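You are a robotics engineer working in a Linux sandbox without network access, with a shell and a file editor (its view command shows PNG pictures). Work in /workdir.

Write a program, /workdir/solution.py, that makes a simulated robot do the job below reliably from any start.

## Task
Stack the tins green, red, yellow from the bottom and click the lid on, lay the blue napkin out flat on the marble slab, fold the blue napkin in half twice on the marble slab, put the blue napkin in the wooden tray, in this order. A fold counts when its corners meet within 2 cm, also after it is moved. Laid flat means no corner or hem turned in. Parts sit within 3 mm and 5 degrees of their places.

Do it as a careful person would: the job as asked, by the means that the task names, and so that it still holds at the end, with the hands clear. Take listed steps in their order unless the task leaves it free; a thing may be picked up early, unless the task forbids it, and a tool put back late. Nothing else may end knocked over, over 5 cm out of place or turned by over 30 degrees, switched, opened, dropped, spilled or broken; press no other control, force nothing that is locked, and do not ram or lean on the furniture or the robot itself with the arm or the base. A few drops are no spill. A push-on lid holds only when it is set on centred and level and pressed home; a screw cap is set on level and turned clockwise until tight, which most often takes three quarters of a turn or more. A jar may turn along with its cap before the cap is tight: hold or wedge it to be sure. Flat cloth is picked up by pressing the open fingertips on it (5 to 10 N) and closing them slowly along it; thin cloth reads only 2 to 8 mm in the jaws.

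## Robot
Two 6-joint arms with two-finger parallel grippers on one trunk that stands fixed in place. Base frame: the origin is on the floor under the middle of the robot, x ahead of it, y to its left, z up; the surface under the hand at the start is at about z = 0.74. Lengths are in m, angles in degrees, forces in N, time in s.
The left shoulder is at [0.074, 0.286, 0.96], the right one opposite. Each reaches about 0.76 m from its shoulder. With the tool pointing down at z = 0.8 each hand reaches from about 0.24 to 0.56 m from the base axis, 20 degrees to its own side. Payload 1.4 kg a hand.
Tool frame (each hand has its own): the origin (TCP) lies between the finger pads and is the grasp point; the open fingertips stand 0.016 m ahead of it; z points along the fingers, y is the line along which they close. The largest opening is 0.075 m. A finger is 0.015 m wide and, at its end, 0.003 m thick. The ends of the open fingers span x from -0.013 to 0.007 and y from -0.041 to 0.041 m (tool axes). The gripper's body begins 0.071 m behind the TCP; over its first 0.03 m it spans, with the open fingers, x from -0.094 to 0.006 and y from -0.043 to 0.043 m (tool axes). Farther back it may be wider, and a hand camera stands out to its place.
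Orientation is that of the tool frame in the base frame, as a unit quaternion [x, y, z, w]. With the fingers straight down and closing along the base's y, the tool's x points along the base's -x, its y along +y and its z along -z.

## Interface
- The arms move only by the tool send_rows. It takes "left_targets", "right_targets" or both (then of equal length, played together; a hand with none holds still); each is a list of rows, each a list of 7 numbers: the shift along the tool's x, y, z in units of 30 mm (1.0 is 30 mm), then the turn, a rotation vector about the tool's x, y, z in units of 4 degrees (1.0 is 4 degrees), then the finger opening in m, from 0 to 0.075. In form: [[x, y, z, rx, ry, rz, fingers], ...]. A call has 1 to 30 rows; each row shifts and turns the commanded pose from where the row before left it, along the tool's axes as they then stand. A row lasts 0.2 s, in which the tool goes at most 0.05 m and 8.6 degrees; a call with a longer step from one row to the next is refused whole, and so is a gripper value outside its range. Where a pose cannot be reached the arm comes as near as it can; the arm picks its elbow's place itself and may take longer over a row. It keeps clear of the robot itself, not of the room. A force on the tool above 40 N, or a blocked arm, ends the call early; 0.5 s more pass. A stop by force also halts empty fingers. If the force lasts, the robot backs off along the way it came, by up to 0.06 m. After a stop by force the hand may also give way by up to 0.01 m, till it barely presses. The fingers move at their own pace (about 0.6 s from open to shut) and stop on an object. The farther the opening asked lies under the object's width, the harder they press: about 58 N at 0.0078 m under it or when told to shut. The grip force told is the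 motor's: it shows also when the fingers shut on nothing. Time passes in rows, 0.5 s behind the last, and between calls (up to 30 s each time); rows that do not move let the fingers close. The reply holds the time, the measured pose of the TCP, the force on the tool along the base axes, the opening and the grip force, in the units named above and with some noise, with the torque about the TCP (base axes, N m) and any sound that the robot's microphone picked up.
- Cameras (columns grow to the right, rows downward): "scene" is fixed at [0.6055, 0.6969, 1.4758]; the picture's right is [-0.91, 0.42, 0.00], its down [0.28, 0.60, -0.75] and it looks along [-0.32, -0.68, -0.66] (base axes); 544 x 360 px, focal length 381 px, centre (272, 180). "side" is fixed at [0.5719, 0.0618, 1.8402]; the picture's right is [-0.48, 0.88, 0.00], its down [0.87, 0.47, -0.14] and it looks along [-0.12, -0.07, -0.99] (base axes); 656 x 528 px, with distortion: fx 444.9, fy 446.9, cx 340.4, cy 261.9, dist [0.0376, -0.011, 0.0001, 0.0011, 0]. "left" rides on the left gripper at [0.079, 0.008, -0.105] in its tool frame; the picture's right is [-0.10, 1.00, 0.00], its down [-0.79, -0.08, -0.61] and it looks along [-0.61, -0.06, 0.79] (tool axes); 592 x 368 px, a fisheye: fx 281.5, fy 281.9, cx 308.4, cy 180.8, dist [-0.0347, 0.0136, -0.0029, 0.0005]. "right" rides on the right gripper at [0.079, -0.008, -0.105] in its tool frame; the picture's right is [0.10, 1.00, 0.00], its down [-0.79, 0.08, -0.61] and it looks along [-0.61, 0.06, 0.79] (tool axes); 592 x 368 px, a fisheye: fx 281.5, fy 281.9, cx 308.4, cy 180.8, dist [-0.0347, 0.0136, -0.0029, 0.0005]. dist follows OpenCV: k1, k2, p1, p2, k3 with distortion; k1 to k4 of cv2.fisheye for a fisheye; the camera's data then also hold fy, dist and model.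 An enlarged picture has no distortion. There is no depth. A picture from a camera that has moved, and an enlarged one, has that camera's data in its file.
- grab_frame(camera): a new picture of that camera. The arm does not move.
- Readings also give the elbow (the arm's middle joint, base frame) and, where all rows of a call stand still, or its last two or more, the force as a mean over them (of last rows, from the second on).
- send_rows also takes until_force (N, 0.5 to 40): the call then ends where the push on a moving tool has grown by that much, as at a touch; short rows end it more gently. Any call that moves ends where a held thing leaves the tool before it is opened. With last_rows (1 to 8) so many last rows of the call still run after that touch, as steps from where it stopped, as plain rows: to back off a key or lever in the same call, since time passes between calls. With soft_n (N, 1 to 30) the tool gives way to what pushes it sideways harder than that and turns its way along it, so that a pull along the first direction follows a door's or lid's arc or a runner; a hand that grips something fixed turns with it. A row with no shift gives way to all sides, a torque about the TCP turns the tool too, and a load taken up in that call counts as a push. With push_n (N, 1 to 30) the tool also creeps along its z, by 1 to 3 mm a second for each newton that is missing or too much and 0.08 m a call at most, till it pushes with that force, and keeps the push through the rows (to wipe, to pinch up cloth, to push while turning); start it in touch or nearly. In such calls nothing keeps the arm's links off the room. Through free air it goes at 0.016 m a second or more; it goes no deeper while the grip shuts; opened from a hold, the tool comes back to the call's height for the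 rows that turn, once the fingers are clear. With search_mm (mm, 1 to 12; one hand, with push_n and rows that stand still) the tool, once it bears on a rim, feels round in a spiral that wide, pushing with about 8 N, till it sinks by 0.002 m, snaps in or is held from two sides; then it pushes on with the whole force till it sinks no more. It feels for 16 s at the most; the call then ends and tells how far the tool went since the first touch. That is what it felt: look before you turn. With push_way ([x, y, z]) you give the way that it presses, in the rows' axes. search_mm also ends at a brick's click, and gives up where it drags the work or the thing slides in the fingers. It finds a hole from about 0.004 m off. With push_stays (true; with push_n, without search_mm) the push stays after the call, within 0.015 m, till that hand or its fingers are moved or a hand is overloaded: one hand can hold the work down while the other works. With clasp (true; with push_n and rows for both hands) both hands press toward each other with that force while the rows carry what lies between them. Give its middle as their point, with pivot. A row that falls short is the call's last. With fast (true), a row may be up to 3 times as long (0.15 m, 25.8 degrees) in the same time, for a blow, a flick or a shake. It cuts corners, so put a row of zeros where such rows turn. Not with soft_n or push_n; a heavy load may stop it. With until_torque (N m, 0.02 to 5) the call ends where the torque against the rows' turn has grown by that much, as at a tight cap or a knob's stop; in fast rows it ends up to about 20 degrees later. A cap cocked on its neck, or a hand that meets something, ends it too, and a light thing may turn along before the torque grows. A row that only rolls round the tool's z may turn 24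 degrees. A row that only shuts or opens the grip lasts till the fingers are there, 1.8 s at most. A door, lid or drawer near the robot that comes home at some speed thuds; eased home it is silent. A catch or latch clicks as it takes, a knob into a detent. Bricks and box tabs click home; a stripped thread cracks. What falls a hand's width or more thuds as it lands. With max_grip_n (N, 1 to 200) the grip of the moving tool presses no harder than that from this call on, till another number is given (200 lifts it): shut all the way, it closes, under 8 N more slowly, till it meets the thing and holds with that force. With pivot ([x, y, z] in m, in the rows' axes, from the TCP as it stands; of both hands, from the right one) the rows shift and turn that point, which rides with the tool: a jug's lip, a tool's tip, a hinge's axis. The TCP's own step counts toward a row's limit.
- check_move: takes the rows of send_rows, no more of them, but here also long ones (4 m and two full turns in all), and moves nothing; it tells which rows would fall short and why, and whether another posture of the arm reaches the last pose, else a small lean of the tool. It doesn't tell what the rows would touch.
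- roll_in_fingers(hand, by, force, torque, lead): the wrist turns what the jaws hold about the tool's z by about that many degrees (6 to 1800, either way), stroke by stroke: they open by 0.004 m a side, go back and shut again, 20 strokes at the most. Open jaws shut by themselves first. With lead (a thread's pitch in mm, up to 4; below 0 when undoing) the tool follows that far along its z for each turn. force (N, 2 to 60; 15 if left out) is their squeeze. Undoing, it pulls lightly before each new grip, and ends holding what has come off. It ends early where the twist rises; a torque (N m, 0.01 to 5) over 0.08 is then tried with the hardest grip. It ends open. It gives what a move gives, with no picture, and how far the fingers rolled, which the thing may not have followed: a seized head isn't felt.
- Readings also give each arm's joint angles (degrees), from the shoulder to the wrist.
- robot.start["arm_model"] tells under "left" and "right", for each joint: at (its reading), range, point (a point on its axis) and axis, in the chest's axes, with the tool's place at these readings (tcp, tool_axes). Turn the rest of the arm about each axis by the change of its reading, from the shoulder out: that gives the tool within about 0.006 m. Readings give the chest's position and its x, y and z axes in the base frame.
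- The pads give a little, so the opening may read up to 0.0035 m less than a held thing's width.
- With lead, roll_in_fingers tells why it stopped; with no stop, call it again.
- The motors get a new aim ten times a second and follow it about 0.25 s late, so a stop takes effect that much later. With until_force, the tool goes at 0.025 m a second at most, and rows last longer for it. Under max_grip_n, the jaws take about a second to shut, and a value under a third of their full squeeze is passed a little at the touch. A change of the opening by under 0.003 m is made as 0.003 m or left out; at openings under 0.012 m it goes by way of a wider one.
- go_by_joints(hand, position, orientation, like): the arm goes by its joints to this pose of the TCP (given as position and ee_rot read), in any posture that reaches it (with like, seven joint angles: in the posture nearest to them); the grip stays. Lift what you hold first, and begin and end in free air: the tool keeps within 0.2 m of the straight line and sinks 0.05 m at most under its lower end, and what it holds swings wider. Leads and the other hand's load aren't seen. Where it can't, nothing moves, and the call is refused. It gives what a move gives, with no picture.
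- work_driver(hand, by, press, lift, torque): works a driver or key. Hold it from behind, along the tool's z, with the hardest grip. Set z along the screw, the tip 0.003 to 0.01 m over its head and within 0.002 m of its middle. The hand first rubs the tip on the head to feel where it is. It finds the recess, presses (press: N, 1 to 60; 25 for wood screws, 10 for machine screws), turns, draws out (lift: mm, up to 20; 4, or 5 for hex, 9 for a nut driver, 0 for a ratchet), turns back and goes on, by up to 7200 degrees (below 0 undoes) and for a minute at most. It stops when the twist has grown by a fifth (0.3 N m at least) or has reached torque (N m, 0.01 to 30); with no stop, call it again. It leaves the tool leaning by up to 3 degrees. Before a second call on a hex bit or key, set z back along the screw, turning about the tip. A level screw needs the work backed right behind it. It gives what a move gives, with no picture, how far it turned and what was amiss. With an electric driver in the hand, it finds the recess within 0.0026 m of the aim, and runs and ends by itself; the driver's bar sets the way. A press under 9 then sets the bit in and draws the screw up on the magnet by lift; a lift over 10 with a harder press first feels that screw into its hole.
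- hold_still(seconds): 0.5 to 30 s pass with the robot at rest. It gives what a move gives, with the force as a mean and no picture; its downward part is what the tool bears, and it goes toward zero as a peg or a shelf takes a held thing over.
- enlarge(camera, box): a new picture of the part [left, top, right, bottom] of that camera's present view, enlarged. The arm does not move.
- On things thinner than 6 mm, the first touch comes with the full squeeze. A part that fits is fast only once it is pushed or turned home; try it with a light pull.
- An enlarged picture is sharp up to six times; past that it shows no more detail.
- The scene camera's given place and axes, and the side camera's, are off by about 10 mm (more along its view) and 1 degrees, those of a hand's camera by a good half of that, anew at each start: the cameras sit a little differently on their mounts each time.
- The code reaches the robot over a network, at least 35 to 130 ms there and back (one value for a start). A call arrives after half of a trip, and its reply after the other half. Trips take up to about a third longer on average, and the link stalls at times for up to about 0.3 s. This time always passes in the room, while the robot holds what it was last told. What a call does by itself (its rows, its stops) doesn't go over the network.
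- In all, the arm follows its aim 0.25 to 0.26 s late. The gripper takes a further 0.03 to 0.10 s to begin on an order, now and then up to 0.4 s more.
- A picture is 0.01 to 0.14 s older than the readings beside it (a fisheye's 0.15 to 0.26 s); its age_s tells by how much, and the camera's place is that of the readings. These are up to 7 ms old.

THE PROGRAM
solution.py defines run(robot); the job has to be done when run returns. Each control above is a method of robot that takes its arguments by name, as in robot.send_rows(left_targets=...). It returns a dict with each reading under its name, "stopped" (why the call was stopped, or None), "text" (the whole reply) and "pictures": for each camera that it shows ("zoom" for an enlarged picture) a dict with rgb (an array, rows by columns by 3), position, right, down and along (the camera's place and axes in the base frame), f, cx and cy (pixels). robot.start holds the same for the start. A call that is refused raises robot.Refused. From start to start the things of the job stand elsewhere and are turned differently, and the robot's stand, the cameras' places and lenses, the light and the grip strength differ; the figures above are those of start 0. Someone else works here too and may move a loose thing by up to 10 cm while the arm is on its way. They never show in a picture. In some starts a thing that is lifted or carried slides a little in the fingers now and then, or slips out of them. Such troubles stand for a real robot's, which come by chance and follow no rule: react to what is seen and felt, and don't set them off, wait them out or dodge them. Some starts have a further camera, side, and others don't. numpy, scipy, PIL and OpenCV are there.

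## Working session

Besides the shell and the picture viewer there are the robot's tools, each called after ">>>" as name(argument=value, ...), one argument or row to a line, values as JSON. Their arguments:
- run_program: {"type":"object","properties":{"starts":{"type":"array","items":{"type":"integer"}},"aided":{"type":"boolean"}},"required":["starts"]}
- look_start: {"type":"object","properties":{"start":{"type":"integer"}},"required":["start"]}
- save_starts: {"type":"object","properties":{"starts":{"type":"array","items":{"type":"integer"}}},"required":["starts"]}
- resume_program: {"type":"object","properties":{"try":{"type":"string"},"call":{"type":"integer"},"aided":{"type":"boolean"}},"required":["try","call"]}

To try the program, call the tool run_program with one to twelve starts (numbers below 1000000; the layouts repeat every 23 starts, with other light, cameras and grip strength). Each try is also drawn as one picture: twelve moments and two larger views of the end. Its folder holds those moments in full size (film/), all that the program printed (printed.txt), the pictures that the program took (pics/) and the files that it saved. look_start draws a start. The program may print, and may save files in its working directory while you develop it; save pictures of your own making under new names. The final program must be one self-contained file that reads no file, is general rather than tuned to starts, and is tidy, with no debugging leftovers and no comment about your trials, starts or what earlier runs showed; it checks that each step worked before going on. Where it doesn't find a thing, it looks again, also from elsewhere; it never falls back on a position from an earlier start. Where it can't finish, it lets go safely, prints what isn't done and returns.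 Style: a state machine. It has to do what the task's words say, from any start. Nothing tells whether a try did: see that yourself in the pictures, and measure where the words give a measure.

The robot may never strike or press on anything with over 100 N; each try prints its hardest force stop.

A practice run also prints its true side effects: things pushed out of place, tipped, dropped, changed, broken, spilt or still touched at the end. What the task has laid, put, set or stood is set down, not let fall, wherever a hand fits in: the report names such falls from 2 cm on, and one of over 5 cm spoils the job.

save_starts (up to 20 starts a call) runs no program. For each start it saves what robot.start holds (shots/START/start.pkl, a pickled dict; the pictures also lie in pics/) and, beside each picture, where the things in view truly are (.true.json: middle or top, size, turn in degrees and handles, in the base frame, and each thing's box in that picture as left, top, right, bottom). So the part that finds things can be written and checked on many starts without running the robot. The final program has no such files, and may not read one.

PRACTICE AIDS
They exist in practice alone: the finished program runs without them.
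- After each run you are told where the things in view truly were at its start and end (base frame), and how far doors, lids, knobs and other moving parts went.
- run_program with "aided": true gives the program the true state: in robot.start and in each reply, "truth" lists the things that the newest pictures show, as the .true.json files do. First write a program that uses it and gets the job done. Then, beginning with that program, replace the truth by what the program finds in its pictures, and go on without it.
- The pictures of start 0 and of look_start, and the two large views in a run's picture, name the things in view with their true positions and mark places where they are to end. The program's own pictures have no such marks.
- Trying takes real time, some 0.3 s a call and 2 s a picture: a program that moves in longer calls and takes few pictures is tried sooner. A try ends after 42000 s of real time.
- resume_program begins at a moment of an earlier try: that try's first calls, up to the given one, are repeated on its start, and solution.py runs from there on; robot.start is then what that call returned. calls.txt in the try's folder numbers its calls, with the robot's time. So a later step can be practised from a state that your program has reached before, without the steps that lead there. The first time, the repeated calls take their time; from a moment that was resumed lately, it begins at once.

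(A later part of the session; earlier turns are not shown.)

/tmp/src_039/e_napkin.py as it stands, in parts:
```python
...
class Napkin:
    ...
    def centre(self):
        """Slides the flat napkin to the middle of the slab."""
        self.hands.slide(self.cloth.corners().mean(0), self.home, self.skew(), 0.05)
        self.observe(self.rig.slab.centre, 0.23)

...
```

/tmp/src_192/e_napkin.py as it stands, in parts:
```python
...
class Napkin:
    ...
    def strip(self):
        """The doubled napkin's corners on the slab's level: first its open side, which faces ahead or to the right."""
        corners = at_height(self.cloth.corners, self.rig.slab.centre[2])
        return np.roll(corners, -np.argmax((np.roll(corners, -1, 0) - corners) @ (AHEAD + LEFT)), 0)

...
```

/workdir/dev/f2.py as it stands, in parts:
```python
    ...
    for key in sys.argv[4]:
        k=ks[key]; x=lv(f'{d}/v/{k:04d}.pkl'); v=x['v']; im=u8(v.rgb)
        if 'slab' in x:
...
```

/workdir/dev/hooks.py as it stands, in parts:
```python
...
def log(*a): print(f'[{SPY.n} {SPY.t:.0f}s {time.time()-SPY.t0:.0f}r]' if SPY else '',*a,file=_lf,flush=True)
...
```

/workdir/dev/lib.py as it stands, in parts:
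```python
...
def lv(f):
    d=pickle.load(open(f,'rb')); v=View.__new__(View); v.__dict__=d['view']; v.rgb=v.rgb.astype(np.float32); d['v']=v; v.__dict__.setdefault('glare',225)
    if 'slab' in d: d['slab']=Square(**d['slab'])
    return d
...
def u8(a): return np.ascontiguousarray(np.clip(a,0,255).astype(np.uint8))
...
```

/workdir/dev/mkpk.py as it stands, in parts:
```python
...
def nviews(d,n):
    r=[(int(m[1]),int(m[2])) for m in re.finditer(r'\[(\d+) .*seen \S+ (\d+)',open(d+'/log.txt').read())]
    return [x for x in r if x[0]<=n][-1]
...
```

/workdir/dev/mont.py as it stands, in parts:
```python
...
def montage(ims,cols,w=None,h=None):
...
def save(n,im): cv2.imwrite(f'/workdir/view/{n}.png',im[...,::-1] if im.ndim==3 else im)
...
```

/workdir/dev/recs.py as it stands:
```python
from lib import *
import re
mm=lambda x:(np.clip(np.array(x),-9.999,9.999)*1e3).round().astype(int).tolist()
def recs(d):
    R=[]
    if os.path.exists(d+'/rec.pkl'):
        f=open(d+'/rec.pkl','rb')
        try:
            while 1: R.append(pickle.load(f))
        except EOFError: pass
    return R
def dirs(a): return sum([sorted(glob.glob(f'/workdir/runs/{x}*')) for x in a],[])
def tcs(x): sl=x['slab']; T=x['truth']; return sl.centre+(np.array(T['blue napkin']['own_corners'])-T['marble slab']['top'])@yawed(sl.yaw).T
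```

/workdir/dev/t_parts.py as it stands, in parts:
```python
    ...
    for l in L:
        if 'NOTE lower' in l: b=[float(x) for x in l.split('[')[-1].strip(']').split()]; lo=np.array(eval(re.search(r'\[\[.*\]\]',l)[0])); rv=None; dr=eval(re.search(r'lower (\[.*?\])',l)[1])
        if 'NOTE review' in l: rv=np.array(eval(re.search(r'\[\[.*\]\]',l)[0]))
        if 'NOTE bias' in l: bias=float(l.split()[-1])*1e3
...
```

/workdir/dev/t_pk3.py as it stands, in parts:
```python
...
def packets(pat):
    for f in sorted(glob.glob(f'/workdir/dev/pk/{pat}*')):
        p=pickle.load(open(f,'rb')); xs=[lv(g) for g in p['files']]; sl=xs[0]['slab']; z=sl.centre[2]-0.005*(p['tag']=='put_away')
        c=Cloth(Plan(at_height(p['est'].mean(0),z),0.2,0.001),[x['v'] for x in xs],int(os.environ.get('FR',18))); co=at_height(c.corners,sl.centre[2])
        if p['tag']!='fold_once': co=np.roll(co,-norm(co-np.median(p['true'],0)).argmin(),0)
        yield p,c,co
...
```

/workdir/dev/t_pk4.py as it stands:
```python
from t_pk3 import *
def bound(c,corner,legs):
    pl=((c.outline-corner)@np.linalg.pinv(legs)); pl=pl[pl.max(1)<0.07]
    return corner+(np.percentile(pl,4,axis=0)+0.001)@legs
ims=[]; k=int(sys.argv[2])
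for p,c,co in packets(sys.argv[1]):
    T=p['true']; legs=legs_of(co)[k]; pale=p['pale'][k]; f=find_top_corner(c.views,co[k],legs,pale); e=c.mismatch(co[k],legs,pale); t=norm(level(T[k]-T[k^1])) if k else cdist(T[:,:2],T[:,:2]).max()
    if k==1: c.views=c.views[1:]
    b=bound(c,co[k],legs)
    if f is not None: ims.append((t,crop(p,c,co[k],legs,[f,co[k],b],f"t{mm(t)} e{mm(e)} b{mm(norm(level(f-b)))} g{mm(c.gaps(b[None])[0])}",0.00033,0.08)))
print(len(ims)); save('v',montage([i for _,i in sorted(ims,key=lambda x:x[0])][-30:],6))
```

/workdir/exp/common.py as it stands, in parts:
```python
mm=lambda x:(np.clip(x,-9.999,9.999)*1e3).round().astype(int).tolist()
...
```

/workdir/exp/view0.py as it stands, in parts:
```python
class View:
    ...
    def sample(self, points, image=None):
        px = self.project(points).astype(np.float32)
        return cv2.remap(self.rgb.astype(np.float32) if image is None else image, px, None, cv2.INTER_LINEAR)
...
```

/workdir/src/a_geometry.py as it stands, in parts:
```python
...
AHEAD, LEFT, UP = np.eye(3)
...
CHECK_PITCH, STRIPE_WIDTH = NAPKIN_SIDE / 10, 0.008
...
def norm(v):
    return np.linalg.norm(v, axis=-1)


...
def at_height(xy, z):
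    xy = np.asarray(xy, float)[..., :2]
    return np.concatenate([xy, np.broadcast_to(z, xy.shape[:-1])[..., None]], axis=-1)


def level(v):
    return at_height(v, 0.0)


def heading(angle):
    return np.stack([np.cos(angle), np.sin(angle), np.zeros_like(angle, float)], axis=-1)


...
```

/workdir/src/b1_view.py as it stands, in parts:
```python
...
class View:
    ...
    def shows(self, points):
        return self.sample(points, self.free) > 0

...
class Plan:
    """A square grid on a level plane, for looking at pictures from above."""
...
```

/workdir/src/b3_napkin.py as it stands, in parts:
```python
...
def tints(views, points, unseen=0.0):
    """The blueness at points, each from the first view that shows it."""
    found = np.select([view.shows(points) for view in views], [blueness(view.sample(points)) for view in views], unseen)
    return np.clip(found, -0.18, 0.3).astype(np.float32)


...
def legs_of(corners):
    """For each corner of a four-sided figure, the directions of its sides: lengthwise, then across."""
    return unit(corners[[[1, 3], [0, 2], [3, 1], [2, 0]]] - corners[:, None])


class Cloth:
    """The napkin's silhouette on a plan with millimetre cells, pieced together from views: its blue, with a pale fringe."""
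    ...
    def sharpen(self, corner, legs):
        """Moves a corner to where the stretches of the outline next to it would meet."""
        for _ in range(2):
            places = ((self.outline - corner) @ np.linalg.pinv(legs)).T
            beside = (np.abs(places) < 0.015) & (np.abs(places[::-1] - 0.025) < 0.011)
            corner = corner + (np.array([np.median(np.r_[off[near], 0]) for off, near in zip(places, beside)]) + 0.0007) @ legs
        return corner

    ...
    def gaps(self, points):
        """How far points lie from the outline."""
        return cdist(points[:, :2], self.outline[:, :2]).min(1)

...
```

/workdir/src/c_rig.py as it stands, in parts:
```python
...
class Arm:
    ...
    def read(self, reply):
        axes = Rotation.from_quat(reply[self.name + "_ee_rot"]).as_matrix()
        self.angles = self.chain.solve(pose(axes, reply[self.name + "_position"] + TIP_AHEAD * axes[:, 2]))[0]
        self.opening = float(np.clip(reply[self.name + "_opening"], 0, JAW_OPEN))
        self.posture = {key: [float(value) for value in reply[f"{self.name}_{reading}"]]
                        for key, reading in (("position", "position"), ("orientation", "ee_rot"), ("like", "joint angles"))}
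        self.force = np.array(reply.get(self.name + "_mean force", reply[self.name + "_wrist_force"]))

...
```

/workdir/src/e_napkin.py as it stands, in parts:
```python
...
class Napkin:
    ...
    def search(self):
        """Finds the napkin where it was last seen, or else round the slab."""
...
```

View /workdir/view/v.png

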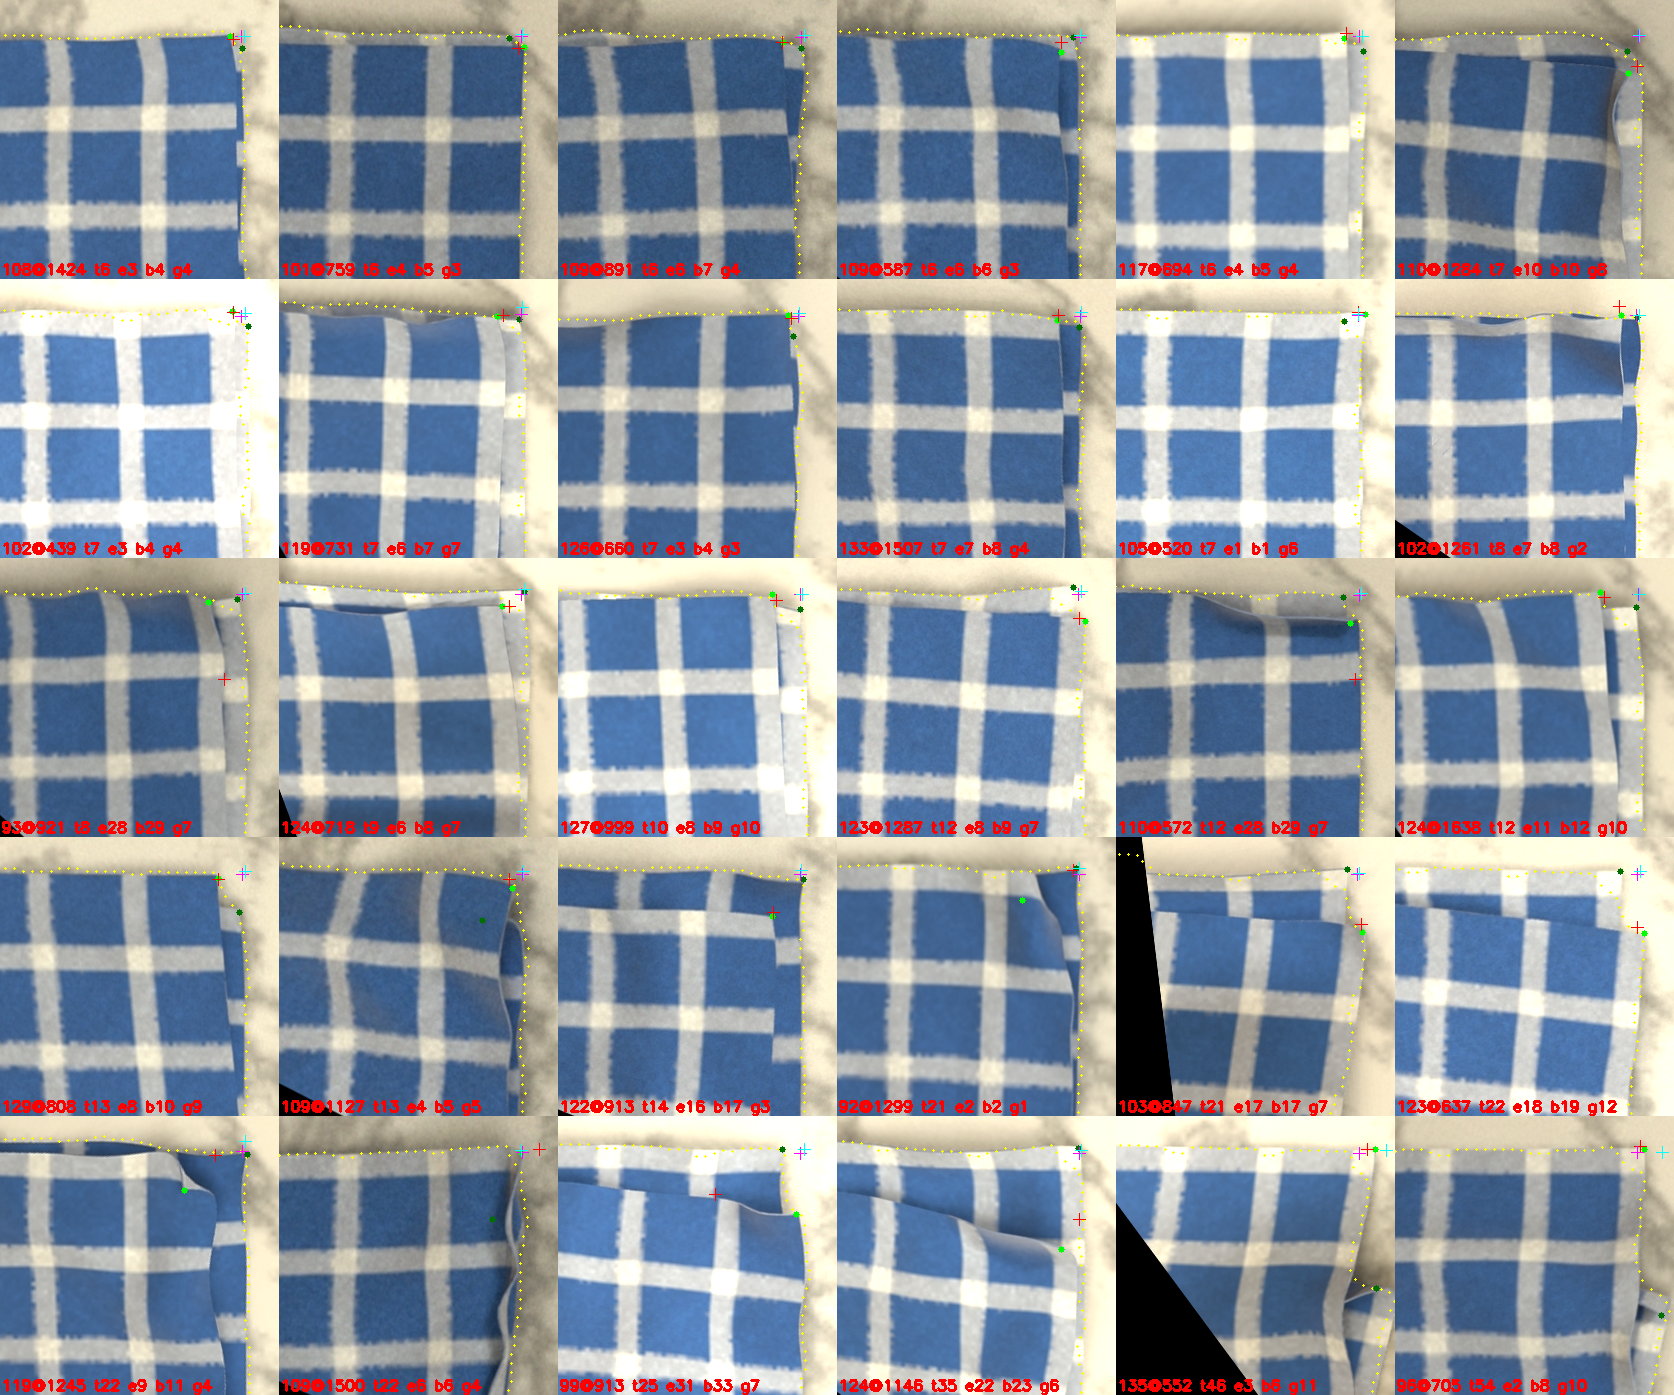

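```bash
cd /workdir/dev && cat > t_pk5.py <<'E'
from t_pk3 import *
import lib
def bound(c,corner,legs):
    pl=((c.outline-corner)@np.linalg.pinv(legs)); pl=pl[pl.max(1)<0.07]
    return corner+(np.percentile(pl,4,axis=0)+0.001)@legs
def ftc(views, corner, legs, pale_hems):
    steps = np.arange(-7, 68) / 1000
    points = corner + 0.002 * UP + np.dstack(np.meshgrid(steps, steps)) @ legs
    stripes = [(np.arange(0.5, 40) / 1000 + STRIPE_WIDTH * (not pale)) % CHECK_PITCH < STRIPE_WIDTH for pale in pale_hems]
    check = np.outer(2 - stripes[1], 2 - stripes[0]).astype(np.float32)
    fits = cv2.matchTemplate(*(cv2.GaussianBlur(image, (0, 0), 1.5) for image in (tints(views, points), check)), cv2.TM_CCOEFF_NORMED)
    best = np.unravel_index(np.argmax(fits - 5 * norm(points - corner)[:len(fits), :len(fits)]), fits.shape)
    return points[best], fits[best]
for pat,k in (('fold_once',2),('fold_once',1),('fold_twice',0),('put_away',0)):
  out=[]
  for p,c,co in packets(pat):
    T=p['true']; legs=legs_of(co)[k]; pale=p['pale'][k]; f,s=ftc(c.views,co[k],legs,pale); t=norm(level(T[k]-T[k^1])) if k else cdist(T[:,:2],T[:,:2]).max(); b=bound(c,co[k],legs)
    out.append((t,f"{p['d'].split('start')[1]}@{p['n']} t{mm(t)} b{mm(norm(level(f-b)))} g{mm(c.gaps(b[None])[0])} s{s*100:.0f}"))
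  print(pat,k); print(' | '.join(x for _,x in sorted(out)))
E
python3 t_pk5.py; python3 t_pk4.py put_away 0
```

```text
fold_once 2
105@1244 t1 b2 g2 s98 | 99@637 t2 b2 g2 s97 | 101@1334 t2 b3 g1 s90 | 96@1051 t2 b28 g3 s97 | 105@986 t3 b2 g3 s96 | 108@811 t4 b5 g4 s99 | 103@562 t4 b1 g8 s98 | 97@1390 t4 b4 g4 s88 | 97@530 t4 b1 g6 s98 | 117@1392 t5 b4 g2 s87 | 127@440 t5 b5 g0 s94 | 133@671 t5 b5 g5 s98 | 108@1424 t6 b4 g4 s95 | 101@759 t6 b5 g3 s99 | 109@891 t6 b7 g4 s96 | 109@587 t6 b6 g3 s93 | 117@694 t6 b5 g4 s97 | 110@1284 t7 b10 g8 s88 | 102@439 t7 b4 g4 s96 | 119@731 t7 b7 g7 s92 | 126@660 t7 b4 g3 s97 | 133@1507 t7 b8 g4 s97 | 105@520 t7 b1 g6 s96 | 102@1261 t8 b8 g2 s91 | 93@921 t8 b29 g7 s96 | 124@718 t9 b8 g7 s94 | 127@999 t10 b9 g10 s97 | 123@1287 t12 b9 g7 s97 | 110@572 t12 b29 g7 s89 | 124@1638 t12 b12 g10 s89 | 129@808 t13 b10 g9 s95 | 109@1127 t13 b5 g5 s88 | 122@913 t14 b17 g3 s96 | 92@1299 t21 b2 g1 s86 | 103@847 t21 b17 g7 s92 | 123@637 t22 b19 g12 s95 | 119@1245 t22 b11 g4 s88 | 109@1500 t22 b6 g4 s91 | 99@913 t25 b33 g7 s87 | 105@1477 t28 b7 g1 s79 | 102@882 t32 b24 g22 s71 | 124@1146 t35 b23 g6 s92 | 135@552 t46 b6 g11 s94 | 96@705 t54 b8 g10 s96
fold_once 1
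105@520 t1 b2 g2 s97 | 101@759 t2 b1 g3 s98 | 117@1392 t2 b1 g9 s98 | 101@1334 t2 b2 g3 s96 | 108@811 t3 b3 g4 s88 | 108@1424 t3 b1 g5 s91 | 105@986 t4 b4 g3 s95 | 103@847 t5 b8 g6 s93 | 102@439 t5 b5 g2 s94 | 110@1284 t5 b6 g3 s97 | 105@1477 t6 b3 g2 s92 | 97@1390 t6 b2 g8 s86 | 96@1051 t6 b2 g2 s94 | 96@705 t6 b1 g6 s96 | 126@660 t7 b4 g6 s97 | 123@1287 t7 b4 g2 s90 | 110@572 t7 b5 g7 s98 | 127@440 t7 b1 g5 s98 | 105@1244 t7 b29 g3 s96 | 102@882 t7 b5 g2 s98 | 124@1146 t7 b10 g5 s98 | 99@637 t8 b2 g1 s95 | 97@530 t8 b7 g2 s96 | 129@808 t8 b4 g7 s94 | 123@637 t8 b7 g4 s99 | 133@671 t9 b2 g5 s94 | 92@1299 t9 b3 g10 s93 | 93@921 t9 b4 g3 s95 | 133@1507 t10 b2 g11 s97 | 117@694 t12 b2 g4 s84 | 135@552 t12 b3 g3 s87 | 102@1261 t12 b4 g10 s97 | 103@562 t14 b4 g1 s91 | 119@1245 t16 b11 g11 s95 | 124@1638 t16 b9 g9 s96 | 109@587 t16 b15 g7 s97 | 124@718 t17 b13 g12 s96 | 127@999 t19 b12 g12 s92 | 109@1127 t19 b4 g6 s91 | 99@913 t19 b14 g8 s76 | 109@891 t24 b21 g8 s94 | 122@913 t25 b20 g17 s93 | 119@731 t25 b5 g4 s95 | 109@1500 t29 b21 g5 s87
fold_twice 0
105@632 t5 b4 g3 s96 | 117@816 t11 b10 g10 s84 | 101@1444 t13 b3 g8 s92 | 99@766 t14 b5 g2 s94 | 93@1032 t14 b14 g2 s95 | 110@1410 t16 b2 g3 s96 | 103@658 t17 b7 g7 s91 | 97@1602 t17 b1 g9 s95 | 102@540 t18 b10 g9 s96 | 110@706 t19 b2 g10 s96 | 101@870 t20 b2 g10 s90 | 103@948 t22 b9 g7 s89 | 133@807 t22 b4 g6 s93 | 123@1422 t22 b15 g6 s83 | 127@538 t24 b11 g10 s97 | 102@1354 t24 b16 g14 s94 | 127@1110 t24 b18 g13 s97 | 126@770 t26 b13 g8 s80 | 108@1514 t26 b11 g11 s65 | 108@907 t27 b6 g12 s91 | 129@926 t27 b16 g12 s85 | 119@844 t28 b12 g3 s83 | 92@1391 t29 b8 g7 s97 | 119@1346 t40 b15 g13 s93 | 96@802 t59 b14 g14 s58 | 135@679 t65 b17 g3 s92 | 109@1627 t165 b2 g4 s73 | 117@1525 t179 b7 g10 s80
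put_away 0
101@1489 t7 b2 g8 s93 | 97@1642 t13 b2 g8 s94 | 110@1450 t15 b3 g2 s96 | 110@746 t19 b18 g14 s94 | 127@582 t20 b13 g13 s94 | 101@918 t20 b7 g13 s79 | 108@1557 t21 b13 g11 s68 | 133@850 t24 b17 g8 s80 | 102@1397 t25 b19 g19 s93 | 102@581 t25 b19 g15 s92 | 108@950 t25 b10 g19 s85 | 127@1155 t25 b17 g8 s93 | 103@987 t28 b16 g9 s84 | 92@1437 t28 b6 g9 s95 | 117@871 t30 b35 g18 s89 | 105@707 t34 b38 g22 s91 | 119@1386 t40 b16 g18 s91 | 129@969 t48 b8 g19 s74 | 135@732 t75 b38 g9 s75
13
```

View /workdir/view/v.png

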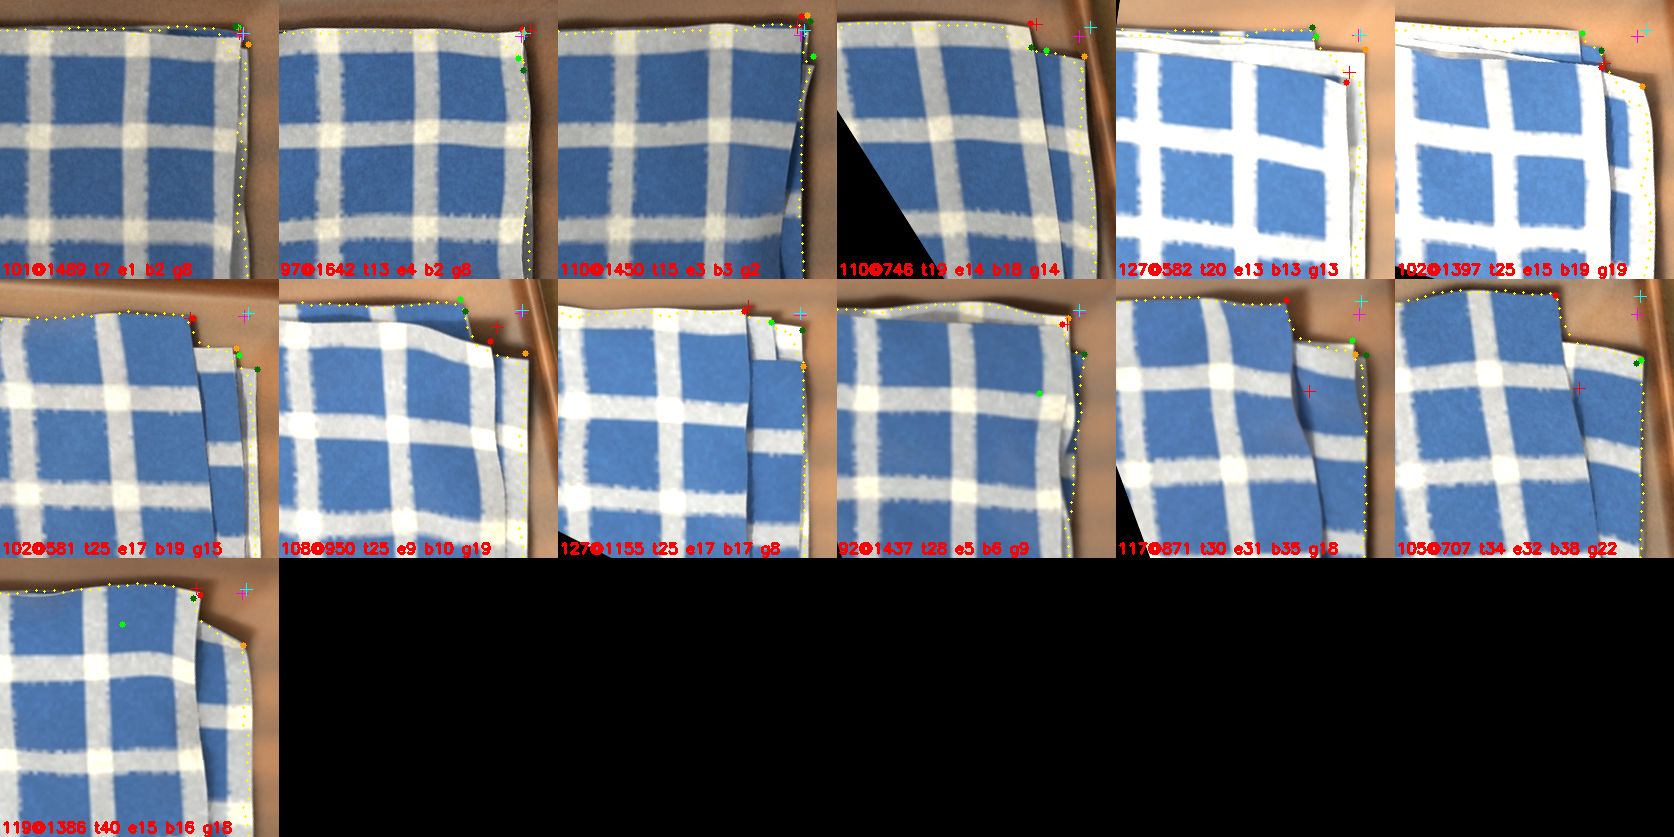

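```bash
cd /workdir/dev && cat > t_rev.py <<'E'
from recs import *
ims=[]
for d in dirs(sys.argv[1:]):
    L=open(d+'/log.txt').read().splitlines()
    for l in L:
        if 'NOTE lower' in l: b=np.radians([float(x) for x in l.split('[')[-1].strip(']').split()]); legs=heading(b); n0=int(l[1:].split()[0]); lo=np.array(eval(re.search(r'\[\[.*\]\]',l)[0]))/1e3
        if 'NOTE review' in l:
          n=int(l[1:].split()[0]); parts=[]
          for k,w in ((n0,0.17),(n,0.075)):
            x=lv(f'{d}/v/{k:04d}.pkl'); v=x['v']; T=tcs(x); sl=x['slab']; T=T[np.argsort(-T[:,0])[:2]]
            e=at_height(T.mean(0)-lo.mean(0),sl.centre[2]); s=0.00055
            P=e+np.dstack(np.meshgrid(np.arange(w,-0.025,-s),np.arange(-0.035,0.09,s)))@legs[::-1]
            im=u8(v.sample(P)*1.3*(0.5+0.5*v.shows(P))[...,None])
            px=lambda p:(int((w-(p-e)@legs[1])/s),int((0.035+(p-e)@legs[0])/s))
            try:
                c=Cloth(Plan(e+0.06*legs[1],0.13,0.001),[v],18)
                for p in c.outline: cv2.circle(im,px(p),1,(255,255,0),-1)
                cv2.drawMarker(im,px(c.sharpen(e,legs)),(0,255,255),0,12)
            except Setback as s_: print(s_)
            for p in T: cv2.circle(im,px(p),3,(0,255,0) if p[2]-sl.centre[2]<0.005 else (255,0,0),-1)
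            cv2.drawMarker(im,px(e),(255,0,255),0,12)
            cv2.putText(im,f"{d.split('start')[1]}@{k} {mm(v.eye-e)}",(1,14),0,0.4,(255,0,0),1); parts.append(im)
          ims.append(np.hstack(parts))
print(len(ims)); save('v',montage(ims[:18],3))
E
python3 t_rev.py 225
```

```text
11
```

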